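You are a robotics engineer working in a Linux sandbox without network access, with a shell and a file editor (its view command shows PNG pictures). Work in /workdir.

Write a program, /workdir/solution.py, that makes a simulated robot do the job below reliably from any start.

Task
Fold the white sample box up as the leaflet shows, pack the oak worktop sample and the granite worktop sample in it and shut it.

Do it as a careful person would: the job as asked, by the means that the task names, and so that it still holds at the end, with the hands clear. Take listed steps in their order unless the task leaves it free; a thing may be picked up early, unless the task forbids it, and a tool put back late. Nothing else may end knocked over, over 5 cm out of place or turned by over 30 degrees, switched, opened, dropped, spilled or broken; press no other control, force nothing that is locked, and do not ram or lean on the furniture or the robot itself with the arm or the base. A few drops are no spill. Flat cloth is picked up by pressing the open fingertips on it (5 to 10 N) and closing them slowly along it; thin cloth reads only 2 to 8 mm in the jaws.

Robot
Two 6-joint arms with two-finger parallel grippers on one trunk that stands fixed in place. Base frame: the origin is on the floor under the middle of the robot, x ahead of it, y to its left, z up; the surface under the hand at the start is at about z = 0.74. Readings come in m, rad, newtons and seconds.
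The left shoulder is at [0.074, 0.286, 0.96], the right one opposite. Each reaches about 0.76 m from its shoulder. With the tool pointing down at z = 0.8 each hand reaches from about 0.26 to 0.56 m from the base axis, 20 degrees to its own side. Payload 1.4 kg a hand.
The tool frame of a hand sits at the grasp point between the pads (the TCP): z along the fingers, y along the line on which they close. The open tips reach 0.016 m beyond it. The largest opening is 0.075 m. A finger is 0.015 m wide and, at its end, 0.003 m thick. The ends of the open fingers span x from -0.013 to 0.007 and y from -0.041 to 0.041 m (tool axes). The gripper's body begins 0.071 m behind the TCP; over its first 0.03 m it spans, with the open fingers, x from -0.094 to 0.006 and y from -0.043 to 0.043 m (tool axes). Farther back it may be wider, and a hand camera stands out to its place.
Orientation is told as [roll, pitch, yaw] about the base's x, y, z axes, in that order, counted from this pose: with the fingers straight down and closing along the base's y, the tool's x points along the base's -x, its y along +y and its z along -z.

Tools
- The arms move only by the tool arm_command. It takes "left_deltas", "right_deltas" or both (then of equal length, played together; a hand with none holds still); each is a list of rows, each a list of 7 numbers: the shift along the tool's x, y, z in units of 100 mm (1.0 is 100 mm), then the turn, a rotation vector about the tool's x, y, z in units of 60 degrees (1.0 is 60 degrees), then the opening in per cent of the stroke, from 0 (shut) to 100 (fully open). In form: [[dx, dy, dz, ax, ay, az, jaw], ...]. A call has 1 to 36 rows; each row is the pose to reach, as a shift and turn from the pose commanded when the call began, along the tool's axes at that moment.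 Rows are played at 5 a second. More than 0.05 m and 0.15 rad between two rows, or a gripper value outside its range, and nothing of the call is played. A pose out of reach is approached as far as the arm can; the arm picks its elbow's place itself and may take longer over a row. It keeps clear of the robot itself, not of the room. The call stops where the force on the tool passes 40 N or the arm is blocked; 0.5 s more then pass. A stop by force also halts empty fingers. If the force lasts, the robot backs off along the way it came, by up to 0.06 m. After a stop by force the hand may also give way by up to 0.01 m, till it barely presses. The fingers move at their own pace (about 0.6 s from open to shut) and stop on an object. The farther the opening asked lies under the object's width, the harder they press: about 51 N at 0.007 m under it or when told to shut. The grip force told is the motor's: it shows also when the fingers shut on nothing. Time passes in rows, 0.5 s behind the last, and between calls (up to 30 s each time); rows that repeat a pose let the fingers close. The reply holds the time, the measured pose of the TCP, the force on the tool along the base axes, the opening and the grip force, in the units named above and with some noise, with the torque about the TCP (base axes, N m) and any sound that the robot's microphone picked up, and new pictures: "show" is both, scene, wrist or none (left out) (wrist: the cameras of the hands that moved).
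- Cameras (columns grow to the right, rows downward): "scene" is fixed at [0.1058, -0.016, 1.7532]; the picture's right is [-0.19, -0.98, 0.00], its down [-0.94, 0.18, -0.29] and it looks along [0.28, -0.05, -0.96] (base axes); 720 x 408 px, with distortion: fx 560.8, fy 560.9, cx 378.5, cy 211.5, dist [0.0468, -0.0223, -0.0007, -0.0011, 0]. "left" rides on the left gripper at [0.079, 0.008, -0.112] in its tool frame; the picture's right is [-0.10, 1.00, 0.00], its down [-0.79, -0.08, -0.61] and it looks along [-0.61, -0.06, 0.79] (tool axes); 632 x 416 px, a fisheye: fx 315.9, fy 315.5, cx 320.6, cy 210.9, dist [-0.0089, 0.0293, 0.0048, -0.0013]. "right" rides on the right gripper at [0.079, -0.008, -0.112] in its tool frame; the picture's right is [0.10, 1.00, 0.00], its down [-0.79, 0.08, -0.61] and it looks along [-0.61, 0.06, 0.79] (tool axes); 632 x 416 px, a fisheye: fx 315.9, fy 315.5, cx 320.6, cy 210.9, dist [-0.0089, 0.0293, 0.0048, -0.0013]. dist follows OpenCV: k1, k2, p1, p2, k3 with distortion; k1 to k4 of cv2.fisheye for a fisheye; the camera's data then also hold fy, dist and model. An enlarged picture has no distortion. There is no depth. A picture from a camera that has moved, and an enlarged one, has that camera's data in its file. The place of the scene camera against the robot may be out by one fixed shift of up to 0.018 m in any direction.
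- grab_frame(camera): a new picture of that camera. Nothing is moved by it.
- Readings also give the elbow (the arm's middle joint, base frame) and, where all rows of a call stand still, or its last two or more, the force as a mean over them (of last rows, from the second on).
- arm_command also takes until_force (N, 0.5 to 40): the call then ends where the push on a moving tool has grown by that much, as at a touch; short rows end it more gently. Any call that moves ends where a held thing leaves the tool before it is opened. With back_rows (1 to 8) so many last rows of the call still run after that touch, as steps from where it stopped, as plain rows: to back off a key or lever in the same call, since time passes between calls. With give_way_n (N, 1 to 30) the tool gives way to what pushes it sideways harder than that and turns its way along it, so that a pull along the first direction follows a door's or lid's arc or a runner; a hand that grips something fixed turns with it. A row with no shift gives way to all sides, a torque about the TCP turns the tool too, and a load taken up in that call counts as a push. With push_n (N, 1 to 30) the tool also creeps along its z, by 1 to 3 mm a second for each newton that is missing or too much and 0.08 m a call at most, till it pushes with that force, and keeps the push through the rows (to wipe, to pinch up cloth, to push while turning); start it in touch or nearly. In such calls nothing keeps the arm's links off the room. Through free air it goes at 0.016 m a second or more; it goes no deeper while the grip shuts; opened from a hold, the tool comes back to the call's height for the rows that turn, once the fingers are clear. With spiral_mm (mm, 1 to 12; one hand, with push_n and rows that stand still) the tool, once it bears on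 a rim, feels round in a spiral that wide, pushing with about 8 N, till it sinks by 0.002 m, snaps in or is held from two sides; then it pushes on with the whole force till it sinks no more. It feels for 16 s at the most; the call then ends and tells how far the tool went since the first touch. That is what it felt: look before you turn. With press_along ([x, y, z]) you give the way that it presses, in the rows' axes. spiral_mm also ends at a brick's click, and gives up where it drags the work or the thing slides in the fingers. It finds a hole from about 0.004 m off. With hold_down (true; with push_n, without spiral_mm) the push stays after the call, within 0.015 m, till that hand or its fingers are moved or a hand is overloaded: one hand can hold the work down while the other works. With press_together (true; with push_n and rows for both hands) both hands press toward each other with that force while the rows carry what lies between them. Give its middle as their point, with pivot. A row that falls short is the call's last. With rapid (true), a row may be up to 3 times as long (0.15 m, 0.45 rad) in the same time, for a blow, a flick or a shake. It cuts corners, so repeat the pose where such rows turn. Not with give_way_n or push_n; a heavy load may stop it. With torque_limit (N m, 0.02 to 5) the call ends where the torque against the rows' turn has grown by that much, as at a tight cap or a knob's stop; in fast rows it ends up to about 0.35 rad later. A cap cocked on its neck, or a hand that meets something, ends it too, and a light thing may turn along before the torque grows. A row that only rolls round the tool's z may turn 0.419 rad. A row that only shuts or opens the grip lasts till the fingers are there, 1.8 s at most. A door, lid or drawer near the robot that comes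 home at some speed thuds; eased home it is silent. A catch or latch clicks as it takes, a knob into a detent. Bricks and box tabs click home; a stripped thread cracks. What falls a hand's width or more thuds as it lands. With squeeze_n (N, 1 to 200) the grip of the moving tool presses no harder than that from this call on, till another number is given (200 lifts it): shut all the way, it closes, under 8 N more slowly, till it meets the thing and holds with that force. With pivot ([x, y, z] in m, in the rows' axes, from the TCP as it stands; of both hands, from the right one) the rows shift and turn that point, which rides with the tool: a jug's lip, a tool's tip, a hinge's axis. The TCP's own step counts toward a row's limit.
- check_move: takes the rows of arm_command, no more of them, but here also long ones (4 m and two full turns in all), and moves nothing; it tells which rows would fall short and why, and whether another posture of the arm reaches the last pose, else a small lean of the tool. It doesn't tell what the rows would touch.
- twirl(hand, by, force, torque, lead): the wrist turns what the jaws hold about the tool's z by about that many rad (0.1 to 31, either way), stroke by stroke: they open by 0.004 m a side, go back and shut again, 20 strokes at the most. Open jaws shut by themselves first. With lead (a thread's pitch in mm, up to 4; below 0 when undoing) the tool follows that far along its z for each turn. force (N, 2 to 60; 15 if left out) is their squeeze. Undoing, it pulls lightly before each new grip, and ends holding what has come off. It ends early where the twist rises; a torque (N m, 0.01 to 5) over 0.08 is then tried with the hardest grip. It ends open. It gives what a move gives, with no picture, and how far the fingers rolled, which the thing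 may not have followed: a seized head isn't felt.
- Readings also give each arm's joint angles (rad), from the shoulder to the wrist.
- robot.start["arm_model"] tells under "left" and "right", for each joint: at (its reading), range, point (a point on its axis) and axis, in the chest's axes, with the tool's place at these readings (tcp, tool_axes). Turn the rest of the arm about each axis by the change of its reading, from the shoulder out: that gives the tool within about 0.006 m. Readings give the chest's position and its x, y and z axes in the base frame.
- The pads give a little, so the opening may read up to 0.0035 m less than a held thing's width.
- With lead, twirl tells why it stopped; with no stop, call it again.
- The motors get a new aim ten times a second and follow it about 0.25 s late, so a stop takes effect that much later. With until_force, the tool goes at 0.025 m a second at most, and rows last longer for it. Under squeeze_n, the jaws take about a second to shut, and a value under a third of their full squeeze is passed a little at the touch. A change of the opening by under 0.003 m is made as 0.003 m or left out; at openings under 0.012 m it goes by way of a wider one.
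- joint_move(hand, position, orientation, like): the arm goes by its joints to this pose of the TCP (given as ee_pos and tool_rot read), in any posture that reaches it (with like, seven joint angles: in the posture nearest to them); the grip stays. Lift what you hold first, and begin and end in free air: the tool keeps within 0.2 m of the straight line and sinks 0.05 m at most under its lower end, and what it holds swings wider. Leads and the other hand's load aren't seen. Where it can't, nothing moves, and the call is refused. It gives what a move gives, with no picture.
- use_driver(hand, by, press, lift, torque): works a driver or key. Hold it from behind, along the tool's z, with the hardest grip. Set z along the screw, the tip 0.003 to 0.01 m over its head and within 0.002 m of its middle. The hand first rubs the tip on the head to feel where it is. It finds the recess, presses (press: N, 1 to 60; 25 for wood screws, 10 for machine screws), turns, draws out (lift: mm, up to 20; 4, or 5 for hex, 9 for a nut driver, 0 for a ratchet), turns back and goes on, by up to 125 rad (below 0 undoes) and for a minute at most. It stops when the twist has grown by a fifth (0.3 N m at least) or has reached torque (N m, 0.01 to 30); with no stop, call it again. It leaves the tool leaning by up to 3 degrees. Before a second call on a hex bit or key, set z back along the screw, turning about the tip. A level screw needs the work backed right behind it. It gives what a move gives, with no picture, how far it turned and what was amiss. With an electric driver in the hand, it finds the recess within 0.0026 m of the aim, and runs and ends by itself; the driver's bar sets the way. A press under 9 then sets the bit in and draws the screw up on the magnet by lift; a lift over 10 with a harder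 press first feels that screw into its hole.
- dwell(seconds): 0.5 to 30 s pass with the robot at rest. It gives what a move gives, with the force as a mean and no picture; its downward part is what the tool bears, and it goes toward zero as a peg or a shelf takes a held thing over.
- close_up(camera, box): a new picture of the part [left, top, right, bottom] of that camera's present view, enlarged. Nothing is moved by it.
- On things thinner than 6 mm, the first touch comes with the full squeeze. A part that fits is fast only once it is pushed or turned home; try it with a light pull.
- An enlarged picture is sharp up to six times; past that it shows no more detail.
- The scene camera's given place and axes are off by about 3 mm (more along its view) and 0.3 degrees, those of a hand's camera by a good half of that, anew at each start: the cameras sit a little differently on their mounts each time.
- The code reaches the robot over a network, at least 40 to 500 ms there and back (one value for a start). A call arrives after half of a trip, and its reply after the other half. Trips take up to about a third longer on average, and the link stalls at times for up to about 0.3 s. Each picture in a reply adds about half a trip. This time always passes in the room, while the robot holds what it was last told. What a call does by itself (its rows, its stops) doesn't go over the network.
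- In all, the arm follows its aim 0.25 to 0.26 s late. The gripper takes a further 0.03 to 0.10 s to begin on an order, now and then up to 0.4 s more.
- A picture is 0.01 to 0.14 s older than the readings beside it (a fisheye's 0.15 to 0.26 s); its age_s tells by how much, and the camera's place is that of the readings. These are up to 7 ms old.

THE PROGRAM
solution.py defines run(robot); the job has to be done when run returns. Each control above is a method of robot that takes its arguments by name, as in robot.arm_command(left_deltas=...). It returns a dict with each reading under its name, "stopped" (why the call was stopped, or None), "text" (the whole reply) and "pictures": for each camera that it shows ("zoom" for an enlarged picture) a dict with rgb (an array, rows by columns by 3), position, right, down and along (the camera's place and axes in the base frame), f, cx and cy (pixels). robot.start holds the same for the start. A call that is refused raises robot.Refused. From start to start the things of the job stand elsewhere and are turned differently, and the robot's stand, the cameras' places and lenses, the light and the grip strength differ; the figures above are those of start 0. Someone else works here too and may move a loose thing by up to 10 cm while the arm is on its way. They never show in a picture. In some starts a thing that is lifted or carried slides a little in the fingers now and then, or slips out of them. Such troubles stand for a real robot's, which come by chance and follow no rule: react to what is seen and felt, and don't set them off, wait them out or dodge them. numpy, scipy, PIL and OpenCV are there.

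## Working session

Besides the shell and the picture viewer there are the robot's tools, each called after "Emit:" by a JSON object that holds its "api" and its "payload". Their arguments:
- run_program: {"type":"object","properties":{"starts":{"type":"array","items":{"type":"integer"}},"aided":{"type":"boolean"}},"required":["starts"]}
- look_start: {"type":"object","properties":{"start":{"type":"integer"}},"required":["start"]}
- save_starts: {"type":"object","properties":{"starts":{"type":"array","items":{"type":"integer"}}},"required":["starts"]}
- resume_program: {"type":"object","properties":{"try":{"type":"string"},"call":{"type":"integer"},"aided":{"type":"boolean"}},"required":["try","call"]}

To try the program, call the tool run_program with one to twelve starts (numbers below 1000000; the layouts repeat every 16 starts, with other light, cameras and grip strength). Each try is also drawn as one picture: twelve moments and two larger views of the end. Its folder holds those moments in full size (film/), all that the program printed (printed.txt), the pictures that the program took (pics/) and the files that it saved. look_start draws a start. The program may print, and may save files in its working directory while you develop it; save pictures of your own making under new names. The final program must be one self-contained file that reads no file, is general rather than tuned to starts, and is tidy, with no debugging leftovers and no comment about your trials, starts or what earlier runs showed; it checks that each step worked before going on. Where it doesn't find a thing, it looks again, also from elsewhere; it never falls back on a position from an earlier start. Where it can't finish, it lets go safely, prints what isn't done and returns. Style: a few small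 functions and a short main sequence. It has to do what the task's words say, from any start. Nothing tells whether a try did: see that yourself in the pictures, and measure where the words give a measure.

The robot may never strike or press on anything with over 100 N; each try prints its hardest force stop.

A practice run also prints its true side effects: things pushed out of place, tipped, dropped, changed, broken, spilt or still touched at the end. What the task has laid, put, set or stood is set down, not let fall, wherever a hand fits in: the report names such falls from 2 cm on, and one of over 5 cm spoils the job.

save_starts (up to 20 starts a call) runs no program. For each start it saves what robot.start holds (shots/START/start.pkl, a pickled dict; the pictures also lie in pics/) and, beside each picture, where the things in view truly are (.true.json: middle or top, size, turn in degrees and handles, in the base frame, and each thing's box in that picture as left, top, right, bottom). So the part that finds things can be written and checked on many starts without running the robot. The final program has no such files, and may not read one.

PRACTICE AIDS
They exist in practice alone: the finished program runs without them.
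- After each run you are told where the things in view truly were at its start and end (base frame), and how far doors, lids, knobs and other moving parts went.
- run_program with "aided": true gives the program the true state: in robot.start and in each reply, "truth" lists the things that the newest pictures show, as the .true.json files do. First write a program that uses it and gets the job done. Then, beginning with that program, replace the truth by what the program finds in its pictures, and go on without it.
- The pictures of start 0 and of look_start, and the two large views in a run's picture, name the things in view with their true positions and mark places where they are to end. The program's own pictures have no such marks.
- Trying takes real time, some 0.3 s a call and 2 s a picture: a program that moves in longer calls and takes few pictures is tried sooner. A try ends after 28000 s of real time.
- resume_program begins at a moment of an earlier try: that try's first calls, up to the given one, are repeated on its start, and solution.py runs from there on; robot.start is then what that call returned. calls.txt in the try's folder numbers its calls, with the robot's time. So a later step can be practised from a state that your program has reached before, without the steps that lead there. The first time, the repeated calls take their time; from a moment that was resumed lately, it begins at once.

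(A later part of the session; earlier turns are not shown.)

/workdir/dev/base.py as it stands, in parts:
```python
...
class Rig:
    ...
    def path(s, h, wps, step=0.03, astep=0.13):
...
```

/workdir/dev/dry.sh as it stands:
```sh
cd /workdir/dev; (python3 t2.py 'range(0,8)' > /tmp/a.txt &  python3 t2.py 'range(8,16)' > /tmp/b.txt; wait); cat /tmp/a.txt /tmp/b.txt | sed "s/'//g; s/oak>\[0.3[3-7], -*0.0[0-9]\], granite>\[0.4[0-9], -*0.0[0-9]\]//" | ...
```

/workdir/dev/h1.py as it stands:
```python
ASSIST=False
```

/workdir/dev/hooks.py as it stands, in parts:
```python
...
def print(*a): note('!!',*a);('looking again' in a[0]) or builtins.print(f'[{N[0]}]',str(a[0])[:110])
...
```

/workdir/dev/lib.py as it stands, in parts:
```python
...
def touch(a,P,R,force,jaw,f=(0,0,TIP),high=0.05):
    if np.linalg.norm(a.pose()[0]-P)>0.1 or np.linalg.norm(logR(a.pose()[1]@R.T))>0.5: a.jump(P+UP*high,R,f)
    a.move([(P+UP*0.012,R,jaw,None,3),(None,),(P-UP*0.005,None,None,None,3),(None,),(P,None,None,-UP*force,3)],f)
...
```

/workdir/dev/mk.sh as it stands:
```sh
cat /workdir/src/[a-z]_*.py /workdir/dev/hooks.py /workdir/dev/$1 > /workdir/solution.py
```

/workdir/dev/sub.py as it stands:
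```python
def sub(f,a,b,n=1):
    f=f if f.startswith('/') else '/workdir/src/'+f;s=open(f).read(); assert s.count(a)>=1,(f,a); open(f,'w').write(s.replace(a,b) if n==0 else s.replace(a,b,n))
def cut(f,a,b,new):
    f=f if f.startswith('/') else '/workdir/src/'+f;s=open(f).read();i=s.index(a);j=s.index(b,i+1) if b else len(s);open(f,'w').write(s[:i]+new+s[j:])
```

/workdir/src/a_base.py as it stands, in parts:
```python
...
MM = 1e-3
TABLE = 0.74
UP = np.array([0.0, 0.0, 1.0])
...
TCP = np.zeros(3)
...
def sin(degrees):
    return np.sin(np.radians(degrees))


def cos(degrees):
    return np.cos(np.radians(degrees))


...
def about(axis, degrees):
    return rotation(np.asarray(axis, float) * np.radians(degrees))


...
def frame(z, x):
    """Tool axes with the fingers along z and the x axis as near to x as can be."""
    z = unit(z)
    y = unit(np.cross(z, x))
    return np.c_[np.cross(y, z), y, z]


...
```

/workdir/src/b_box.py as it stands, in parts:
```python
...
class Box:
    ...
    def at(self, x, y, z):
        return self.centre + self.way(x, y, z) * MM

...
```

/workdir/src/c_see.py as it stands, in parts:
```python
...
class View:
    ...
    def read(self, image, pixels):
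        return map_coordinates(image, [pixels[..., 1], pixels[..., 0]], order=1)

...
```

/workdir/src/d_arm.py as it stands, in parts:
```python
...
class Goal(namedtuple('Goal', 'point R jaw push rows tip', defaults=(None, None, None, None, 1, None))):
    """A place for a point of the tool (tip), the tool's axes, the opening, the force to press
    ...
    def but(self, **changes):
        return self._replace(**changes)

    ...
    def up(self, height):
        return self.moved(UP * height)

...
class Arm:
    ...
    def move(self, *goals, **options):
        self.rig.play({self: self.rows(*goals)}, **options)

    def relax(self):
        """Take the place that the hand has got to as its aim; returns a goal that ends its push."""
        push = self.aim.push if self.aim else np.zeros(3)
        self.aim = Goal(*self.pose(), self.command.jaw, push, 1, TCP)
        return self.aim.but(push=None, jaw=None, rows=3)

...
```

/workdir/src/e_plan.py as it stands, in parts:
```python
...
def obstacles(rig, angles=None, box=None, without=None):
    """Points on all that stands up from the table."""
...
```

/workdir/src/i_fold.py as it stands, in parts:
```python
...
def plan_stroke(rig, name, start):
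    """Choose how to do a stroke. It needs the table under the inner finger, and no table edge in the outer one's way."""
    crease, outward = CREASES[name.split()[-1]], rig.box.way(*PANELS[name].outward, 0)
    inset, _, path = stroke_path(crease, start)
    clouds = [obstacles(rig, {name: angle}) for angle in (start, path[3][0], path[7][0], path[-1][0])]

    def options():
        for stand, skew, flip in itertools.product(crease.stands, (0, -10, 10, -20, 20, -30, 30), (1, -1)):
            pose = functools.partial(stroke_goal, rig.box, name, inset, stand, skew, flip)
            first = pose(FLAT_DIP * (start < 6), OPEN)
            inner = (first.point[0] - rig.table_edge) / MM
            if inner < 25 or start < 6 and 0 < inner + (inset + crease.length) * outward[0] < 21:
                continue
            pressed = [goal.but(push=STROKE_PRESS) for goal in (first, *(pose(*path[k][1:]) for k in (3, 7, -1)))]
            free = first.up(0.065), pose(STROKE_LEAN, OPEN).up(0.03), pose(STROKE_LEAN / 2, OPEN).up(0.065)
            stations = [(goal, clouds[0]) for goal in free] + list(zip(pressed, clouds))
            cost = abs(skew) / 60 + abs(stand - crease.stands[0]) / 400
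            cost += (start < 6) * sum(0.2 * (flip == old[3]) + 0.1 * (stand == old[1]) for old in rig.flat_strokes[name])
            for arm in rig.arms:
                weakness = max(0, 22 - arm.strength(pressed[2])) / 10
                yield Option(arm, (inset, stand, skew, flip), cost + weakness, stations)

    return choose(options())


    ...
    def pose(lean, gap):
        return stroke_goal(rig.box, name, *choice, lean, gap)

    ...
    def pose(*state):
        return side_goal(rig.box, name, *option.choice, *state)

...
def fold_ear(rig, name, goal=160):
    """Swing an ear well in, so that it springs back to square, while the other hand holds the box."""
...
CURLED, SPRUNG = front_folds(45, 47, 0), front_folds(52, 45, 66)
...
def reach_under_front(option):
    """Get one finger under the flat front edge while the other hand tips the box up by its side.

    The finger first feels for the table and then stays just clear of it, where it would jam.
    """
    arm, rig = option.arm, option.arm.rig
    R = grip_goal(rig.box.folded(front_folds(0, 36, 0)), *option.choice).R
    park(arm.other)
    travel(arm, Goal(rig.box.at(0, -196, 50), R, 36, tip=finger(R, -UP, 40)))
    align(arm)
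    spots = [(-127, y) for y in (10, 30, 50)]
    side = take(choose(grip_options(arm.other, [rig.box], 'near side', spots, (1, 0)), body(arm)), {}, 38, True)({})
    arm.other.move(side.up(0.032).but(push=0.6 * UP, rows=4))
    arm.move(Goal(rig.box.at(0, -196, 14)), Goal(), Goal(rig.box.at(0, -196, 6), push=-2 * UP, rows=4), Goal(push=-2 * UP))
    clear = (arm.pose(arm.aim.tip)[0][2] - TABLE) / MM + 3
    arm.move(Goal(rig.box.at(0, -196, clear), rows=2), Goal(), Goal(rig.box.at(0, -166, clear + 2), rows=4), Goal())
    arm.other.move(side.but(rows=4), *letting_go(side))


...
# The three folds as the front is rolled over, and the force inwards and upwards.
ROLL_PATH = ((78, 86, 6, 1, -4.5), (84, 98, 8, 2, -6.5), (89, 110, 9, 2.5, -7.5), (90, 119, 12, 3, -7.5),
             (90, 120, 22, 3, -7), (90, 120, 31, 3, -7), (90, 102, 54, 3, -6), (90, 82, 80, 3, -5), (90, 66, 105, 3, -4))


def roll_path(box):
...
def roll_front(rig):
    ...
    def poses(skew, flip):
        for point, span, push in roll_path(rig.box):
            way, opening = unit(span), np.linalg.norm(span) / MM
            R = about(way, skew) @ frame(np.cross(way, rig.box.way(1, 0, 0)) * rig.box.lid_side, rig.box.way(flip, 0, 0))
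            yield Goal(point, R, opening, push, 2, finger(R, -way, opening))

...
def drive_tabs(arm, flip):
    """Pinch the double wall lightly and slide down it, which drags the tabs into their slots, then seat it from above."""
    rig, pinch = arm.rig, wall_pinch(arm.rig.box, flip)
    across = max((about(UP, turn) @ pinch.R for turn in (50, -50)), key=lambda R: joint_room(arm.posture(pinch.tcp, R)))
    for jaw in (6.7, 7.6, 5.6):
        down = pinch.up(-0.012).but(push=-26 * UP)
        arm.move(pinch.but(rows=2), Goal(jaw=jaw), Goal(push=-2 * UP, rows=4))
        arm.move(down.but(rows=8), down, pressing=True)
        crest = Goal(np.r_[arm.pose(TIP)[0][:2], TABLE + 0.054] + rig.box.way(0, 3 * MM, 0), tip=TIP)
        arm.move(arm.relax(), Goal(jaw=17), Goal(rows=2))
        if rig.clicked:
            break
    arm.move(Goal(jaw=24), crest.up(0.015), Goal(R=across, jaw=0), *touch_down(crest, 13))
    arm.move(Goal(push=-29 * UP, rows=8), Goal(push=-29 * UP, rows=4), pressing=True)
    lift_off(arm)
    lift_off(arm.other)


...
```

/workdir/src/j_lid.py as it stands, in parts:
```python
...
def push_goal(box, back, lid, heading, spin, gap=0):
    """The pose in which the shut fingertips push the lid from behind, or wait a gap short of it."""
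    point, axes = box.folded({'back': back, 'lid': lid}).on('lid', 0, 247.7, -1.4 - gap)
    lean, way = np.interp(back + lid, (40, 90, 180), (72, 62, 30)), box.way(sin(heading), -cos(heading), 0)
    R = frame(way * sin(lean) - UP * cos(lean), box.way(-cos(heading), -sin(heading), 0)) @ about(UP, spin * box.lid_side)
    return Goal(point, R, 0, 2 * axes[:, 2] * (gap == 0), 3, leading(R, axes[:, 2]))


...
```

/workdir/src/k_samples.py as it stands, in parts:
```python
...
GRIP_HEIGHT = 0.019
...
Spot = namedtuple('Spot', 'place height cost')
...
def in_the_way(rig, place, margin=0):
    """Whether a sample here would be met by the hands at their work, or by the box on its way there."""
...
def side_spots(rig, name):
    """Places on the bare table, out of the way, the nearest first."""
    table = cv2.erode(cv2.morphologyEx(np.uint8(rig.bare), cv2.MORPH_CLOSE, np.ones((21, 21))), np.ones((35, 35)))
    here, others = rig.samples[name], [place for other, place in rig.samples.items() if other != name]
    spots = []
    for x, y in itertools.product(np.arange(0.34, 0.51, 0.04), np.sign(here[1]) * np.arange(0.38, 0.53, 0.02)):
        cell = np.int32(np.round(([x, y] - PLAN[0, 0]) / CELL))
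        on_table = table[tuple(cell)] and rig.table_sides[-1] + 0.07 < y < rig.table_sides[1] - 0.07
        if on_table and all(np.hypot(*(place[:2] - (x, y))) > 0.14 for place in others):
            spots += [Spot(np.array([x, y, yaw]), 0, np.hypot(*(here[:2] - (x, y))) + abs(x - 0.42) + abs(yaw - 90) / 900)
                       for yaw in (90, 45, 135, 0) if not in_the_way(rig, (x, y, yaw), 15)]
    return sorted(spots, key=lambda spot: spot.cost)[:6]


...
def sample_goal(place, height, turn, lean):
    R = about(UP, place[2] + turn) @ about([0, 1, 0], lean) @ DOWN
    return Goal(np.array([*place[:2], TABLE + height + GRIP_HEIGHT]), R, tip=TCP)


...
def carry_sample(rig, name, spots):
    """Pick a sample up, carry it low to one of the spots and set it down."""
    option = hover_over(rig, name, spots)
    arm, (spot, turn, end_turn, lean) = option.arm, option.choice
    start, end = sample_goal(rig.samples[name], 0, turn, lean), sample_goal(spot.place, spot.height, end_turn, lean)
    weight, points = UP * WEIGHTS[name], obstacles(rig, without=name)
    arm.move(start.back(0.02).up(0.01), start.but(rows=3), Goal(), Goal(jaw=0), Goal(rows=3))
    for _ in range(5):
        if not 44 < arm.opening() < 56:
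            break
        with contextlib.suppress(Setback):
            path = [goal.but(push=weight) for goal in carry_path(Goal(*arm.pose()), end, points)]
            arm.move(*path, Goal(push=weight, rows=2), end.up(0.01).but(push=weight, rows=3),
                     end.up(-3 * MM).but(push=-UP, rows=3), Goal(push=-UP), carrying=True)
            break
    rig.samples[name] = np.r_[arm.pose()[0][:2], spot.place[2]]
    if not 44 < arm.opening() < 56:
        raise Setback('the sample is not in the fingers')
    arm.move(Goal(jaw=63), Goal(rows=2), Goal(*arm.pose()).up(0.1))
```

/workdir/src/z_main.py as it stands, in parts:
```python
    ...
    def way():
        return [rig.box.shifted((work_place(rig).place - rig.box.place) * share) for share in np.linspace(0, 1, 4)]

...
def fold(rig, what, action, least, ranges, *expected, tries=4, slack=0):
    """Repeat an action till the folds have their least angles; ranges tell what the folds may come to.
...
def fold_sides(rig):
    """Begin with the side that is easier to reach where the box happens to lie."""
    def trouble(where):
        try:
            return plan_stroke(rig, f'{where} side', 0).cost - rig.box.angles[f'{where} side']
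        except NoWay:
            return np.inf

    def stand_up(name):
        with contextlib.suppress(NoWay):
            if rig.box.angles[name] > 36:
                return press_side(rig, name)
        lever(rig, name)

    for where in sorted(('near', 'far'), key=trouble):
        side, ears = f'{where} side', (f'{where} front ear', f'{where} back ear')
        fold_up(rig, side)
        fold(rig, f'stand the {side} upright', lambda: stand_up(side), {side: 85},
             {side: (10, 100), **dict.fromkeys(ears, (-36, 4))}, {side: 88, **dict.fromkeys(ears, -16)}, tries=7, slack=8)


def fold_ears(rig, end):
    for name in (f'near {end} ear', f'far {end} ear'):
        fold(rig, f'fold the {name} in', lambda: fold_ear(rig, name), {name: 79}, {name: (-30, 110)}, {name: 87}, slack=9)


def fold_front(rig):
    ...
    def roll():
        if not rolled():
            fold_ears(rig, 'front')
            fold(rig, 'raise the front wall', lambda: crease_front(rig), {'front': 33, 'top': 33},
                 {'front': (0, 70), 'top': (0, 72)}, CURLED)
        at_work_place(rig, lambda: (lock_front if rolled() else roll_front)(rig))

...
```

```bash
cd /workdir/dev; cat > /tmp/e4.py <<'EOF'
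exec(open('sub.py').read())
sub('k_samples.py',"""    return Goal(np.array([*place[:2], TABLE + height + GRIP_HEIGHT]), R, tip=TCP)
""","""    return Goal(np.array([*place[:2], TABLE + height + GRIP_HEIGHT + 6 * MM * abs(sin(lean))]), R, tip=TCP)
""")
sub('k_samples.py',"""    arm.move(Goal(jaw=63), Goal(rows=2), Goal(*arm.pose()).up(0.1))
""","""    rest = arm.relax()
    arm.move(rest.but(rows=2), Goal(jaw=63), Goal(rows=2), rest.up(0.1))
""")
EOF
python3 /tmp/e4.py; cd ..; cat src/b_box.py src/c_see.py src/f_find.py; awk 'length>120{print FILENAME":"FNR": "length}' src/*.py
```

```text
# ------------------------------------------------------------------- the box

CARD = 2.8
Panel = namedtuple('Panel', 'parent hinge outward outline')


def rectangle(x0, x1, y0, y1):
    return [(x0, y0), (x1, y0), (x1, y1), (x0, y1)]


def symmetric(half):
    return half + [(-x, y) for x, y in half[::-1]]


def blank():
    """The panels as they lie flat, parents first."""
    inner = [(31, -181), (34, -184), (63, -184), (66, -181), (81.5, -181), (83.5, -132.3)]
    panels = {
        'floor': Panel(None, 0, (0, 0), rectangle(-86.4, 86.4, -76.5, 76.7)),
        'front': Panel('floor', 76.5, (0, -1), rectangle(-88.5, 88.5, -125.5, -76.5)),
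        'top': Panel('front', 125.5, (0, -1), rectangle(-83.5, 83.5, -132.3, -125.5)),
        'inner': Panel('top', 132.3, (0, -1), symmetric(inner)),
        'back': Panel('floor', 76.7, (0, 1), rectangle(-87.5, 87.5, 76.7, 125.7)),
        'lid': Panel('back', 125.7, (0, 1), rectangle(-83, 83, 125.7, 268.7)),
        'flap': Panel('lid', 268.7, (0, 1), symmetric([(78, 268.7), (78, 271.5), (66, 312)]))}
    front_ear = [(90, -73.3), (90, -134), (124, -134), (134.5, -114), (134.5, -73.3)]
    back_ear = [(90, 73.3), (134.5, 73.3), (134.5, 112), (124, 131), (90, 131)]
    wing = [(82.1, 133.5), (90, 134.5), (100, 141), (110, 154), (124, 178), (124, 249), (82.1, 264)]
    for where, s in (('near', -1), ('far', 1)):
        side = where + ' side'
        for name, parent, hinge, outward, outline in (
                (side, 'floor', 86.4, (s, 0), rectangle(86.4, 136.5, -74.5, 74.5)),
                (where + ' front ear', side, 73.3, (0, -1), front_ear),
                (where + ' back ear', side, 73.3, (0, 1), back_ear),
                (where + ' wing', 'lid', 82.1, (s, 0), wing)):
            panels[name] = Panel(parent, hinge, outward, [(s * x, y) for x, y in outline])
    return panels


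PANELS = blank()
NAMES = list(PANELS)
# The folds that are held square once the front wall is rolled over.
LOCKED = dict.fromkeys(('front', 'top', 'inner', 'near side', 'far side', 'near front ear', 'far front ear'), 89.6)
SHUT = {'back': 88, 'lid': 95, 'flap': 85}


def panel_map():
    """Half-millimetre raster of the flat blank that holds each panel's number."""
    raster = np.full((1200, 600), -1, np.int16)
    for k, panel in enumerate(PANELS.values()):
        cv2.fillPoly(raster, [np.int32(np.round((np.array(panel.outline) + (150, 250)) * 2))], k)
    return raster


PANEL_MAP = panel_map()


def panel_at(flat):
    column = np.clip(flat[..., 0] * 2000 + 300.5, 0, 599).astype(int)
    return PANEL_MAP[np.clip(flat[..., 1] * 2000 + 500.5, 0, 1199).astype(int), column]


def rim_points(step=5):
    """Points round every panel: its number, place, outward normal and whether it is a cut edge."""
    found = []
    for k, (name, panel) in enumerate(PANELS.items()):
        outline = np.c_[panel.outline, np.zeros(len(panel.outline))]
        joined = [i for i, n in enumerate(NAMES) if n == panel.parent or PANELS[n].parent == name]
        sense = np.sign(cv2.contourArea(np.float32(panel.outline), True))
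        for a, b in zip(outline, np.roll(outline, -1, 0)):
            normal, count = sense * np.cross(unit(b - a), UP), int(np.linalg.norm(b - a) / step)
            for i in range(count):
                point = (a + (b - a) * (i + 0.5) / count) * MM
                found.append((k, point, normal, panel_at(point + 2 * MM * normal) not in joined))
    return [np.array(column) for column in zip(*found)]


RIM_PANEL, RIM, RIM_NORMAL, RIM_CUT = rim_points()
GRID = np.array([(x, y, 0) for x in range(-120, 121, 20) for y in range(-170, 311, 20)]) * MM
SURFACE = np.vstack([RIM[::2], GRID[panel_at(GRID) >= 0]])
SURFACE_PANEL = np.r_[RIM_PANEL[::2], panel_at(GRID)[panel_at(GRID) >= 0]]


class Box:
    """Where the box lies and how far each panel is folded.

    With the lid to the robot's right the axes are left-handed, so that one
    description of the moves serves for both ways round.
    """

    def __init__(self, x, y, yaw, angles=None):
        self.place = np.array([x, y, yaw], float)
        self.angles = dict.fromkeys(NAMES, 0.0) if angles is None else dict(angles)
        self.lid_side = 1 if cos(yaw) > 0 else -1
        self.centre = np.array([x, y, TABLE])
        self.axes = about(UP, yaw) * [self.lid_side, 1, 1]

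    def folded(self, angles):
        return Box(*self.place, {**self.angles, **angles})

    def shifted(self, change):
        return Box(*(self.place + change), self.angles)

    def way(self, x, y, z):
        return self.axes @ [x, y, z]

    def at(self, x, y, z):
        return self.centre + self.way(x, y, z) * MM

    def frames(self):
        """For each panel, the turn and shift from the flat blank to where it is now."""
        outward = np.array([(*panel.outward, 0) for panel in PANELS.values()], float)
        turns = rotation(np.cross(outward, UP) * np.radians([self.angles[n] for n in NAMES])[:, None])
        R, p = [self.axes], [self.at(0, 0, CARD / 2)]
        for name, u, turn in list(zip(NAMES, outward, turns))[1:]:
            parent, hinge = NAMES.index(PANELS[name].parent), u * PANELS[name].hinge * MM
            p.append(p[parent] + R[parent] @ (hinge - turn @ hinge))
            R.append(R[parent] @ turn)
        return np.array(R), np.array(p)

    def on(self, name, x, y, z=0):
        """A point of a panel, given as on the flat blank, and the panel's axes."""
        R, p = (part[NAMES.index(name)] for part in self.frames())
        return p + R @ [x, y, z] * MM, R

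    def carry(self, panels, points):
        R, p = self.frames()
        return np.einsum('nij,nj->ni', R[panels], points) + p[panels]

    def surface(self):
        return self.carry(SURFACE_PANEL, SURFACE)

    def depths(self, eye, targets):
        """Where each panel cuts each sight line, as a share of the way to the target."""
        R, p = self.frames()
        start = np.einsum('kji,kj->ki', R, eye - p)[:, None]
        ray = (targets - eye) @ R
        share = -start[..., 2] / (ray[..., 2] + 1e-12)
        hit = panel_at(start + share[..., None] * ray) == np.arange(len(NAMES))[:, None]
        return np.where(hit & (share > 0), share, np.inf)


# -------------------------------------------------------------------- seeing

FINGER = np.array([[-14, -1, 18], [8, -1, 18], [-14, 6, 18], [8, 6, 18], [9, -1, -71], [9, 27, -71],
                   [9, 28, -52], [-80, -1, -71], [-80, 27, -71], [-45, -1, -35]]) * MM


class View:
    """A picture of a hand camera, with the camera's place and what the hands hide."""

    def __init__(self, picture, position, axes, pivot, hands=()):
        self.lens = picture['f'], picture['fy'], picture['cx'], picture['cy'], picture['dist']
        self.rgb, self.pivot, self.mounted = picture['rgb'], pivot, (position, axes)
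        self.correct(np.zeros(6))
        light = np.log(cv2.GaussianBlur(self.rgb.astype('f4'), (0, 0), 0.9) + 12)
        self.brightness, self.chroma = light[..., 1], light[..., 2] - light[..., 0]
        whiteness = light[..., 2] - 0.55 * light[..., 0]
        self.slope = np.gradient(whiteness)[::-1]
        self.free = np.zeros(self.chroma.shape, np.uint8)
        self.free[3:-3, 3:-3] = 1
        for points in hands:
            cv2.fillConvexPoly(self.free, cv2.convexHull(np.int32(self.project(points))), 0)

    def correct(self, error):
        """Put the camera off its reckoned place by a shift and a turn about the hand."""
        position, axes = self.mounted
        turn = rotation(error[3:])
        self.error, self.axes = error, turn @ axes
        self.eye = turn @ (position - self.pivot) + self.pivot + error[:3]

    def project(self, points):
        fx, fy, cx, cy, k = self.lens
        x, y, z = np.moveaxis((points - self.eye) @ self.axes, -1, 0)
        r = np.hypot(x, y) + 1e-12
        t = np.minimum(np.arctan2(r, z), 1.6)
        scale = t * np.polyval([*k[3::-1], 1], t * t) / r
        return np.stack([x * scale * fx + cx, y * scale * fy + cy], -1)

    def read(self, image, pixels):
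        return map_coordinates(image, [pixels[..., 1], pixels[..., 0]], order=1)

    def sees(self, pixels):
        return self.read(self.free.astype('f4'), pixels) > 0.99

    def contrast(self, pixels, normals, reach):
        """Offsets along the normals, and how sharply the whiteness falls at each."""
        offsets = np.arange(-reach, reach + 0.1, 0.5)
        line = pixels[:, None] + normals[:, None] * offsets[:, None]
        fall = -sum(self.read(self.slope[i], line) * normals[:, i, None] for i in (0, 1))
        return offsets, fall * self.sees(line)


Edges = namedtuple('Edges', 'panels points pixels normals')
CLEAR_EDGE = 0.05


def visible_edges(box, view):
    """Points where white card should end in the picture, at a cut edge or against the table."""
    R, p = box.frames()
    middle = box.carry(RIM_PANEL, RIM)
    outward, face = np.einsum('nij,nj->ni', R[RIM_PANEL], RIM_NORMAL), R[RIM_PANEL, :, 2]
    distance = np.linalg.norm(view.eye - middle, axis=1, keepdims=True)
    sight, pixel = (view.eye - middle) / distance, distance / view.lens[0]
    nearer = np.sign((face * sight).sum(1, keepdims=True))
    facing = (outward * sight).sum(1, keepdims=True)
    across = np.cross(np.cross(outward, face), sight)
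    length = np.linalg.norm(across, axis=1, keepdims=True)
    across *= np.sign((across * (outward - (facing > 0) * nearer * face)).sum(1, keepdims=True)) / length
    probe = across * (CARD / 2 * MM + 2.5 * pixel)
    targets = np.vstack([middle, middle - probe, middle + probe, middle + across * MM])
    depth = box.depths(view.eye, targets).reshape(len(p), 4, -1)
    depth[RIM_PANEL, 0, np.arange(len(RIM))] = np.inf
    front, inside, outside, beside = depth.min(0)
    shown = (front > 1 - 0.5 * MM / distance[:, 0]) & (length[:, 0] > 0.35)
    cut = RIM_CUT & (facing * CARD * MM > 0.9 * pixel)[:, 0]
    near = shown & np.isfinite(inside) & (cut | np.isinf(outside) & np.isinf(beside))
    far = shown & np.isfinite(outside) & cut
    half = np.where(RIM_CUT[:, None], nearer * UP, np.einsum('nji,nj->ni', R[RIM_PANEL], across)) * CARD / 2 * MM
    panels = np.r_[RIM_PANEL[near], RIM_PANEL[far]]
    points = np.vstack([(RIM + half)[near], (RIM - half)[far]])
    world = box.carry(panels, points)
    pixels = view.project(world)
    along = np.cross(outward, face)
    tangent = unit(view.project(world + np.vstack([along[near], along[far]]) * MM) - pixels)
    normals = tangent[:, ::-1] * [1, -1]
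    darker = view.project(world + np.vstack([across[near], -across[far]]) * MM) - pixels
    normals *= np.sign((darker * normals).sum(1, keepdims=True))
    keep = view.sees(pixels + 3 * normals) & view.sees(pixels - 3 * normals)
    return Edges(panels[keep], points[keep], pixels[keep], normals[keep])


def support(box, view):
    """For each edge point that should be seen, from 0 to 1, whether the picture shows it."""
    edges = visible_edges(box, view)
    return np.clip(view.contrast(edges.pixels, edges.normals, 1)[1].max(1) / CLEAR_EDGE, 0, 1)


def evidence(box, views):
    return sum((support(box, view) - 0.45).sum() for view in views)


def slide(box, view):
    """The small shift and turn on the table that lays most edges on those of the picture."""
    edges = visible_edges(box, view)
    offsets, fall = view.contrast(edges.pixels, edges.normals, 40)
    shown = maximum_filter1d(np.clip(fall / CLEAR_EDGE, 0, 1), 5, axis=1)
    steps = np.diag([2 * MM, 2 * MM, 0.7])
    moves = np.array([((view.project(box.shifted(step).carry(edges.panels, edges.points)) - edges.pixels)
                       * edges.normals).sum(1) for step in steps])
    trials = np.array(list(itertools.product(range(-8, 9), repeat=3)))
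    index = np.clip(np.round(2 * (trials @ moves - offsets[0])), 0, len(offsets) - 1).astype(int)
    score = shown[np.arange(len(shown)), index].sum(1) - 0.03 * (trials ** 2).sum(1)
    return trials[score.argmax()] @ steps


def match_edges(box, view, reach):
    """The edges that the picture shows nearby, moved to where it shows them."""
    edges = visible_edges(box, view)
    offsets, fall = view.contrast(edges.pixels, edges.normals, reach + 1)
    peak = (fall[:, 1:-1] > fall[:, :-2]) & (fall[:, 1:-1] >= fall[:, 2:])
    worth = peak * np.minimum(fall[:, 1:-1], 2 * CLEAR_EDGE) * (1 - 0.5 * (offsets[1:-1] / reach) ** 2)
    k, rows = worth.argmax(1) + 1, np.arange(len(fall))
    before, here, after = fall[rows, k - 1], fall[rows, k], fall[rows, k + 1]
    offset = offsets[k] + 0.25 * (before - after) / np.minimum(before - 2 * here + after, -1e-9)
    found = Edges(edges.panels, edges.points, edges.pixels + offset[:, None] * edges.normals, edges.normals)
    return Edges(*(column[worth.max(1) > 0.4 * CLEAR_EDGE] for column in found))


def refine(box, views, loose=(), freedom=1.0, doubt=(3 * MM, 0.012), reaches=(5, 3, 2, 2)):
    """Fit the box's place, the loose folds (name and spread) and each camera's error to the pictures.

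    Returns the box and the information matrix of the fit, cameras last.
    """
    start, own, names = box, 3 + len(loose), [name for name, _ in loose]
    spread = np.r_[np.array([0.02, 0.02, 6]) * freedom + 1e-7, [degrees for _, degrees in loose],
                   np.tile(np.repeat(doubt, 3), len(views))]
    x = np.r_[np.zeros(own), np.concatenate([view.error for view in views])] / spread

    def apply(x):
        value = x * spread
        for view, error in zip(views, value[own:].reshape(-1, 6)):
            view.correct(error)
        return start.shifted(value[:3]).folded({n: start.angles[n] + v for n, v in zip(names, value[3:])})

    def misses(x):
        trial = apply(x)
        return np.concatenate([((view.project(trial.carry(e.panels, e.points)) - e.pixels) * e.normals).sum(1)
                               for view, e in zip(views, matches)])

    for reach in reaches:
        matches = [match_edges(apply(x), view, reach) for view in views]
        miss = misses(x)
        J = np.stack([(misses(x + 1e-3 * step) - miss) / 1e-3 for step in np.eye(len(x))], 1)
        change, scale = np.zeros(len(x)), max(0.7, reach / 4)
        for _ in range(6):
            weight = 0.15 / (scale ** 2 + (miss + J @ change) ** 2)
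            information = J.T @ (J * weight[:, None]) + np.eye(len(x))
            change = -np.linalg.solve(information, J.T @ (weight * miss) + x)
        x = x + change
    return apply(x), information / np.outer(spread, spread)


def unfold(box, views, ranges):
    """Try the folds through their ranges, one after another, for the best evidence."""
    for name in list(ranges) * min(len(ranges), 2):
        trials = [box.folded({name: angle}) for angle in np.arange(ranges[name][0], ranges[name][1] + 1, 2.0)]
        box = max(trials, key=lambda trial: evidence(trial, views))
    return box


CELL = 4 * MM
PLAN = np.stack(np.meshgrid(np.arange(0.06, 0.86, CELL), np.arange(-0.72, 0.72, CELL), indexing='ij'), -1)
Ground = namedtuple('Ground', 'seen paler brighter grain')


def ground(view, height=0.0):
    """The picture laid on the table's plan, its colour and brightness taken against the wood's."""
    pixels = view.project(np.dstack([PLAN, np.full(PLAN.shape[:2], TABLE + height)]))
    seen = view.sees(pixels) & (np.linalg.norm(PLAN - view.eye[:2], axis=2) < 2 * (view.eye[2] - TABLE))
    detail = np.abs(view.brightness - cv2.medianBlur(view.brightness, 5))
    chroma, brightness, grain = (view.read(image, pixels) for image in (view.chroma, view.brightness, detail))
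    usable = seen & (brightness > np.percentile(brightness[seen], 80) - 0.6)
    wood = usable & (chroma < np.percentile(chroma[usable], 20) + 0.12)
    return Ground(seen, chroma - np.median(chroma[wood]), brightness - np.median(brightness[wood]), grain)


def ramp(value, low, high):
    return np.clip((value - low) / (high - low), 0, 1)


def matches(feature, seen, silhouette, yaws):
    """Places (score, x, y, yaw) where a shape is filled with the feature and its surround is not."""
    image, found = np.float32((feature - 0.5) * seen), []
    for yaw in yaws:
        shape = silhouette(yaw)
        ring = cv2.dilate(shape, np.ones((9, 9))) - shape
        score = cv2.filter2D(image, -1, shape / shape.sum() - ring / ring.sum(), borderType=cv2.BORDER_CONSTANT)
        found.append((score.max(), *PLAN[np.unravel_index(score.argmax(), score.shape)], yaw))
    return sorted(found, reverse=True)


def box_silhouette(box, eye, yaw):
    """The box turned to this yaw, as it covers the table round its middle when seen from the eye."""
    turned = Box(*box.place[:2], yaw, box.angles)
    R, p = turned.frames()
    shape = np.zeros((201, 201), np.float32)
    for k, panel in enumerate(PANELS.values()):
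        points = np.array(panel.outline) * MM @ R[k, :, :2].T + p[k]
        flat = eye + (points - eye) * (eye[2] - TABLE) / np.maximum(eye[2] - points[:, 2:], 0.05)
        cv2.fillPoly(shape, [np.int32(np.round((flat - box.centre)[:, 1::-1] / CELL + 100))], 1)
    return shape


def locate(box, view, yaws):
    """Look for the box all over a picture; returns a few likely places, the best first."""
    table = ground(view)
    card = ramp(table.paler, 0.08, 0.22) * ramp(table.brighter, -0.6, -0.3)
    likely = []
    for _, *place in matches(card, table.seen, lambda yaw: box_silhouette(box, view.eye, yaw), yaws):
        if len(likely) < 4 and all(cos(place[2] - other.place[2]) < cos(8) for other in likely):
            likely.append(Box(*place, box.angles))
    return likely


SAMPLE = np.array([100, 52, 20]) * MM


def sample_silhouette(yaw):
    x, y, _ = np.moveaxis(np.dstack([*np.mgrid[-20:21, -20:21], np.zeros((41, 41))]) * CELL @ about(UP, yaw), -1, 0)
    return np.float32(ramp(SAMPLE[0] / 2 - abs(x), -CELL, CELL / 2) * ramp(SAMPLE[1] / 2 - abs(y), -CELL, CELL / 2))


def spot_sample(name, view, allowed, box):
    """The score and the place (x, y, yaw) of what looks most like the sample, on the table or in the box."""
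    height = 0.6 * SAMPLE[2]
    table, near = ground(view, height), np.linalg.norm(PLAN - box.centre[:2], axis=2) < 0.35
    card = np.full(near.shape, np.inf)
    card[near] = box.depths(view.eye, np.c_[PLAN[near], np.full(near.sum(), TABLE + height)]).min(0)
    if name == 'oak':
        feature = ramp(0.15 * np.isfinite(card) - table.paler, 0.05, 0.2) * ramp(table.brighter, -1.5, -1.1)
    else:
        paler, brighter, grain = (cv2.blur(image, (3, 3)) for image in table[1:])
        feature = ramp(paler, 0.05, 0.2) * ramp(-brighter, 0.0, 0.25) * ramp(grain, 0.012, 0.03)
    score, *place = matches(feature, table.seen & allowed & (card > 1), sample_silhouette, range(0, 180, 3))[0]
    return score, np.array(place)


def table_side(view, side, box):
    """The y at which the table ends on one side; what stands beyond may be higher."""
    table, y = ground(view), PLAN[0, :, 1] * side
    seen = table.seen & (PLAN[..., 0] > box.centre[0])
    wood = seen & (table.paler < 0.13) & (table.brighter > -0.45)
    return side * y[(y > 0.42) & (wood.sum(0) < np.maximum(10, 0.4 * seen.sum(0)))].min(initial=y.max())


def table_limits(views, box):
    """The x of the table's near edge, and the x and the span in y of the leaflet's foot."""
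    flat = np.dstack([PLAN - box.centre[:2], np.zeros(PLAN.shape[:2])]) @ box.axes
    covered = cv2.dilate(np.uint8(panel_at(flat) >= 0), np.ones((5, 5))) > 0
    tables = [ground(view) for view in views]
    seen = sum(t.seen & ~covered for t in tables)
    bare = sum(t.seen & ~covered & (t.paler < 0.13) & (t.brighter > -0.5) for t in tables)
    x, y = PLAN[:, 0, 0], PLAN[0, :, 1]
    middle = abs(y) < 0.45
    off = (seen[:, middle].sum(1) > 30) & (2 * bare[:, middle].sum(1) < seen[:, middle].sum(1))
    edge = x[off & (x < box.centre[0])].max(initial=0.1)
    pale = np.uint8((2 * bare < seen) & (x[:, None] > box.centre[0]))
    _, labels, stats, _ = cv2.connectedComponentsWithStats(cv2.morphologyEx(pale, cv2.MORPH_OPEN, np.ones((7, 7))))
    widths = [(stats[k, cv2.CC_STAT_WIDTH], k) for k in np.unique(labels[:, abs(y - box.centre[1]) < 0.15])[1:]]
    if not widths:
        return edge, (x[-1], 0, 0)
    leaflet = labels == max(widths)[1]
    foot = x[leaflet.any(1)].min()
    span = y[leaflet[x < foot + 0.06].any(0)]
    return edge, (foot, min(span.min(), span.max() - 0.42), max(span.max(), span.min() + 0.42))


# ------------------------------------------------------------ finding things

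def agreement(box, view):
    """The share of the box's edges, by their length in a picture, that it bears out; 0 if it shows too few."""
    edges, shown = visible_edges(box, view), support(box, view)
    distances = np.linalg.norm(box.carry(edges.panels, edges.points) - view.eye, axis=1)
    return np.average(shown, weights=1 / distances) if len(shown) > 40 else 0


def register(box, view, yaws):
    """Find the flat blank in a picture whose camera may be some degrees off; returns a sighting or None."""
    best = None
    for guess in [box] + locate(box, view, yaws):
        view.correct(np.zeros(6))
        _, information = refine(guess, [view], freedom=0, doubt=(0.02, 0.08), reaches=(24, 16, 12, 8, 5, 3, 2, 2))
        score = evidence(guess, [view])
        if agreement(guess, view) > 0.7 and score > 35 and (best is None or score > best[0]):
            best = score, guess, view.error, information[3:, 3:]
    if best is None:
        return None
    view.correct(best[2])
    noise = np.linalg.inv(best[3]) + np.diag(np.repeat([1e-3, 3e-3], 3) ** 2)
    return Sighting(view, best[1], np.linalg.cholesky(np.linalg.inv(noise)).T)


Sighting = namedtuple('Sighting', 'view box weight')


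def calibrate(rig, sightings):
    """Solve for both arms' errors and the blank's place from all sightings of the flat blank."""
    spread = np.tile(np.repeat([0.035, 0.035, 0.006, 0.012, 0.002, 0.003], 3), 2)

    def misses(x):
        box, result = Box(*x[36:]), [x[:36] / spread]
        for arm, calibration in zip(rig.arms, x[:36].reshape(2, 18)):
            for view, seen, weight in sightings[arm]:
                eye, axes, _ = true_camera(arm.side, calibration, view.joints, view.mount)
                back = about(UP, seen.place[2] - box.place[2])
                turn = rotation_vector(back @ axes @ view.axes.T)
                shift = back @ (eye - box.centre) + seen.centre - view.eye
                result.append(weight @ np.r_[shift + np.cross(turn, view.pivot - view.eye), turn])
        return np.concatenate(result)

    start = np.r_[rig.arms[0].calibration, rig.arms[1].calibration, rig.box.place]
    x = least_squares(misses, start, x_scale=np.r_[spread, 0.01, 0.01, 1], loss='soft_l1', f_scale=3).x
    rig.box = Box(*x[36:])
    for arm, calibration in zip(rig.arms, x[:36].reshape(2, 18)):
        arm.calibration, arm.aim = calibration, None


LOOKOUTS = ((0.46, 0.0), (0.46, -0.18), (0.46, 0.18), (0.38, 0.0), (0.56, 0.0))
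# Poses over the blank for calibration: roll, lean outwards and sideways, setback and height.
STUDIES = ((0, 0.1, 0, 0.05, 0.17), (-75, 0.3, 0.3, 0.04, 0.13), (-40, 0.7, -0.3, 0.02, 0.1),
           (0, 0.3, 0.5, 0.1, 0.09), (40, 0.7, 0.3, 0.02, 0.14), (75, 0.2, -0.4, 0.05, 0.1),
           (0, 0, -0.3, 0.12, 0.09))


def study_poses(arm):
    middle = arm.rig.box.at(0, 60, 0)
    out = unit((middle - shoulder(arm.side)) * [1, 1, 0])
    across = np.cross(UP, out) * arm.side
    for roll, lean, tilt, back, height in STUDIES:
        R = frame(out * lean + across * tilt - UP, -out * cos(roll) - across * sin(roll))
        for more in sorted(np.arange(-0.1, 0.2, 0.01), key=abs):
            p = np.maximum(middle + UP * height - out * (back + more), [0.28, -1, 0])
            if joint_room(arm.posture(p, R)) > 0.12 and clearance(arm.rig, p, R, []) > 0.02:
                yield Goal(p, R, OPEN)
                break


def first_sighting(rig, arm):
    for x, y in LOOKOUTS:
        view = face(arm, np.array([x, y, TABLE]), 0.45)
        sighting = register(rig.box or Box(x, y, 0), view, range(-90, 270, 5))
        if sighting:
            return sighting
    raise Unfinished('the flat box was not found')


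def survey(rig):
    """Find the flat blank, calibrate both arms on it and find the table's edges and the leaflet."""
    sightings = {arm: [] for arm in rig.arms}
    park(*sorted(rig.arms, key=lambda arm: -arm.side * arm.pose()[0][1]))
    for arm in rig.arms:
        sightings[arm].append(first_sighting(rig, arm))
        rig.box = rig.box or sightings[arm][0].box
        calibrate(rig, sightings)
        rig.leaflet = rig.box.surface()[:, 0].max(), -0.5, 0.5
        for goal in study_poses(arm):
            travel(arm, goal)
            sighting = register(rig.box, arm.look(), rig.box.place[2] + np.arange(-8, 9, 4))
            if sighting:
                sightings[arm].append(sighting)
                calibrate(rig, sightings)
        if len(sightings[arm]) < 4:
            raise Unfinished(f'the {arm.name} arm could not be calibrated on the flat box')
        park(arm)
    views = []
    for arm in rig.arms:
        views.append(face(arm, np.array([0.43, 0.06 * arm.side, TABLE]), 0.4, (-90, -75)))
        beside = face(arm, np.array([0.45, 0.36 * arm.side, TABLE]), 0.38, (-60, -90, -30, 0))
        rig.table_sides[arm.side] = table_side(beside, arm.side, rig.box)
        park(arm)
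    rig.table_edge, rig.leaflet = table_limits(views, rig.box)


src/i_fold.py:48: 121
src/i_fold.py:64: 121
src/i_fold.py:206: 123
src/i_fold.py:242: 121
src/i_fold.py:270: 121
src/i_fold.py:291: 122
src/j_lid.py:28: 122
src/k_samples.py:92: 122
src/z_main.py:121: 122
src/z_main.py:126: 122
```

```bash
cd /workdir/dev; cat > /tmp/e5.py <<'EOF'
exec(open('sub.py').read())
sub('i_fold.py',"""    \"\"\"Choose how to do a stroke. It needs the table under the inner finger, and no table edge in the outer one's way.\"\"\"""",
"""    \"\"\"Choose how to do a stroke: with the table under the inner finger and its edge not in the outer one's way.\"\"\"""")
sub('i_fold.py',"""            cost += (start < 6) * sum(0.2 * (flip == old[3]) + 0.1 * (stand == old[1]) for old in rig.flat_strokes[name])
""","""            cost += sum(0.2 * (flip == old[3]) + 0.1 * (stand == old[1]) for old in tried)
""")
sub('i_fold.py',"""    clouds = [obstacles(rig, {name: angle}) for angle in (start, path[3][0], path[7][0], path[-1][0])]
""","""    clouds = [obstacles(rig, {name: angle}) for angle in (start, path[3][0], path[7][0], path[-1][0])]
    tried = rig.flat_strokes[name] if start < 6 else ()
""")
sub('i_fold.py',"""    arm.move(Goal(rig.box.at(0, -196, 14)), Goal(), Goal(rig.box.at(0, -196, 6), push=-2 * UP, rows=4), Goal(push=-2 * UP))
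""","""    touch = Goal(rig.box.at(0, -196, 6), push=-2 * UP)
    arm.move(Goal(rig.box.at(0, -196, 14)), Goal(), touch.but(rows=4), touch)
""")
sub('i_fold.py',"""ROLL_PATH = ((78, 86, 6, 1, -4.5), (84, 98, 8, 2, -6.5), (89, 110, 9, 2.5, -7.5), (90, 119, 12, 3, -7.5),
             (90, 120, 22, 3, -7), (90, 120, 31, 3, -7), (90, 102, 54, 3, -6), (90, 82, 80, 3, -5), (90, 66, 105, 3, -4))
""","""ROLL_PATH = ((78, 86, 6, 1, -4.5), (84, 98, 8, 2, -6.5), (89, 110, 9, 2.5, -7.5),
             (90, 119, 12, 3, -7.5), (90, 120, 22, 3, -7), (90, 120, 31, 3, -7),
             (90, 102, 54, 3, -6), (90, 82, 80, 3, -5), (90, 66, 105, 3, -4))
""")
sub('i_fold.py',"""            R = about(way, skew) @ frame(np.cross(way, rig.box.way(1, 0, 0)) * rig.box.lid_side, rig.box.way(flip, 0, 0))
""","""            across = rig.box.way(1, 0, 0)
            R = about(way, skew) @ frame(np.cross(way, across) * rig.box.lid_side, flip * across)
""")
sub('i_fold.py',"""Pinch the double wall lightly and slide down it, which drags the tabs into their slots, then seat it from above.""",
"""Pinch the double wall lightly and slide down it, which drags the tabs into their slots; then seat it.""")
sub('j_lid.py',"""    R = frame(way * sin(lean) - UP * cos(lean), box.way(-cos(heading), -sin(heading), 0)) @ about(UP, spin * box.lid_side)
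""","""    R = frame(way * sin(lean) - UP * cos(lean), box.way(-cos(heading), -sin(heading), 0))
    R = R @ about(UP, spin * box.lid_side)
""")
sub('k_samples.py',"""            spots += [Spot(np.array([x, y, yaw]), 0, np.hypot(*(here[:2] - (x, y))) + abs(x - 0.42) + abs(yaw - 90) / 900)
                       for yaw in (90, 45, 135, 0) if not in_the_way(rig, (x, y, yaw), 15)]
""","""            cost = np.hypot(*(here[:2] - (x, y))) + abs(x - 0.42)
            spots += [Spot(np.array([x, y, yaw]), 0, cost + abs(yaw - 90) / 900)
                      for yaw in (90, 45, 135, 0) if not in_the_way(rig, (x, y, yaw), 15)]
""")
sub('z_main.py',"""             {side: (10, 100), **dict.fromkeys(ears, (-36, 4))}, {side: 88, **dict.fromkeys(ears, -16)}, tries=7, slack=8)
""","""             {side: (10, 100), **dict.fromkeys(ears, (-36, 4))}, {side: 88, **dict.fromkeys(ears, -16)},
             tries=7, slack=8)
""")
sub('z_main.py',"""        fold(rig, f'fold the {name} in', lambda: fold_ear(rig, name), {name: 79}, {name: (-30, 110)}, {name: 87}, slack=9)
""","""        fold(rig, f'fold the {name} in', lambda: fold_ear(rig, name), {name: 79},
             {name: (-30, 110)}, {name: 87}, slack=9)
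""")
sub('z_main.py',"""{'front': 33, 'top': 33},
                 {'front': (0, 70), 'top': (0, 72)}, CURLED)""","""{'front': 33, 'top': 33},
                 {'front': (0, 70), 'top': (0, 72)}, CURLED, tries=6)""")
EOF
python3 /tmp/e5.py; cd ..; awk 'length>120{print FILENAME":"FNR": "length}' src/*.py; cat src/[a-z]_*.py > /tmp/all.py; python3 - <<'EOF'
import ast,re,collections
s=open('/tmp/all.py').read();t=ast.parse(s)
names=collections.Counter(n.id for n in ast.walk(t) if isinstance(n,ast.Name) and isinstance(n.ctx,ast.Load))+collections.Counter(n.attr for n in ast.walk(t) if isinstance(n,ast.Attribute) and isinstance(n.ctx,ast.Load))
for n in ast.walk(t):
    if isinstance(n,(ast.FunctionDef,ast.ClassDef)) and not names[n.name] and not n.name.startswith('__'): print('unused',n.name)
    if isinstance(n,ast.Name) and isinstance(n.ctx,ast.Store) and not names[n.id] and n.id!='_': print('unused var',n.id,n.lineno)
    if isinstance(n,ast.Attribute) and isinstance(n.ctx,ast.Store) and not names[n.attr]: print('unused attr',n.attr,n.lineno)
    if isinstance(n,(ast.Import,ast.ImportFrom)):
        for a in n.names:
            if not names[(a.asname or a.name)]: print('unused import',a.name)
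for f in ast.walk(t):
    if isinstance(f,ast.FunctionDef):
        loads={n.id for n in ast.walk(f) if isinstance(n,ast.Name) and isinstance(n.ctx,ast.Load)}
        for n in ast.walk(f):
            if isinstance(n,ast.Name) and isinstance(n.ctx,ast.Store) and n.id not in loads and n.id!='_': print('local',f.name,n.id)
        for a in f.args.args:
            if a.arg not in loads and a.arg!='self': print('arg',f.name,a.arg)
print(len(s.splitlines()), max((f.end_lineno-f.lineno,f.name) for f in ast.walk(t) if isinstance(f,ast.FunctionDef)))
EOF
grep -n "^[a-z_]* = \|^def \|^class " /tmp/all.py | wc -l; python3 - <<'EOF'
import re
s=open('/tmp/all.py').read()
print(len(re.findall(r'\n\n\n\n',s)),[s[m.start()-40:m.end()+40] for m in re.finditer(r'[^\n]\n\n?# -----',s)])
EOF
sh dev/dry.sh
```

```text
unused run
2113 (33, 'lever')
144
0 ['n(arm)\n    drive_tabs(arm, option.choice)\n# ---------------------------------------------']
0 ok [oak>[0.41, 0.38], fold_ear:0.7, oak>[0.33, -0.03], granite>[0.4, -0.03]] 360 4277 12
1 ok [plan_stroke:0.8, granite>[0.45, -0.44], fold_ear:0.7, oak>[0.38, -0.03], granite>[0.45, -0.03]] 345 4015 12
2 ok [oak>[0.41, 0.48], granite>[0.45, -0.44], fold_ear:0.7, ] 362 4194 12
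3 ok [oak>[0.41, 0.38], fold_ear:0.7, ] 339 4072 11
4 ok [plan_stroke:0.8, granite>[0.41, -0.46], fold_ear:0.7, oak>[0.33, -0.03], granite>[0.4, -0.03]] 355 4184 11
5 ok [oak>[0.41, 0.38], fold_ear:0.7, ] 338 4085 10
6 ok [oak>[0.41, 0.38], fold_ear:0.7, ] 340 4064 11
7 ok [oak>[0.41, 0.38], granite>[0.41, -0.44], fold_ear:0.7, ] 350 4207 12
8 ok [plan_stroke:0.1, fold_ear:0.7, ] 335 4062 10
9 ok [NO plan_stroke, oak>[0.41, 0.38], fold_ear:0.7, ] 353 4247 12
10 ok [NO plan_stroke, oak>[0.41, 0.38], fold_ear:0.7, NO plan_stroke, ] 358 4197 12
11 ok [oak>[0.41, 0.38], fold_ear:0.7, ] 357 4206 12
12 ok [oak>[0.41, 0.44], fold_ear:0.7, oak>[0.41, 0.03], granite>[0.34, 0.03]] 350 4149 11
13 ok [NO plan_stroke, granite>[0.45, -0.44], fold_ear:0.7, oak>[0.32, -0.03], granite>[0.39, -0.03]] 358 4280 11
14 ok [granite>[0.41, -0.44], fold_ear:0.7, ] 352 4122 11
15 ok [granite>[0.41, -0.44], fold_ear:0.7, NO plan_carry, drag[ 0.6  0.2 90. ], plan_carry:0.3, ] 343 4079 11
```

```bash
cd /workdir; printf '\n\n' >> src/i_fold.py; tail -c 100 src/z_main.py | od -c | tail -3; sh dev/mk.sh h1.py
```

```text
0000120                   p   a   r   k   (   *   r   i   g   .   a   r
0000140   m   s   )  \n
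0000144
```

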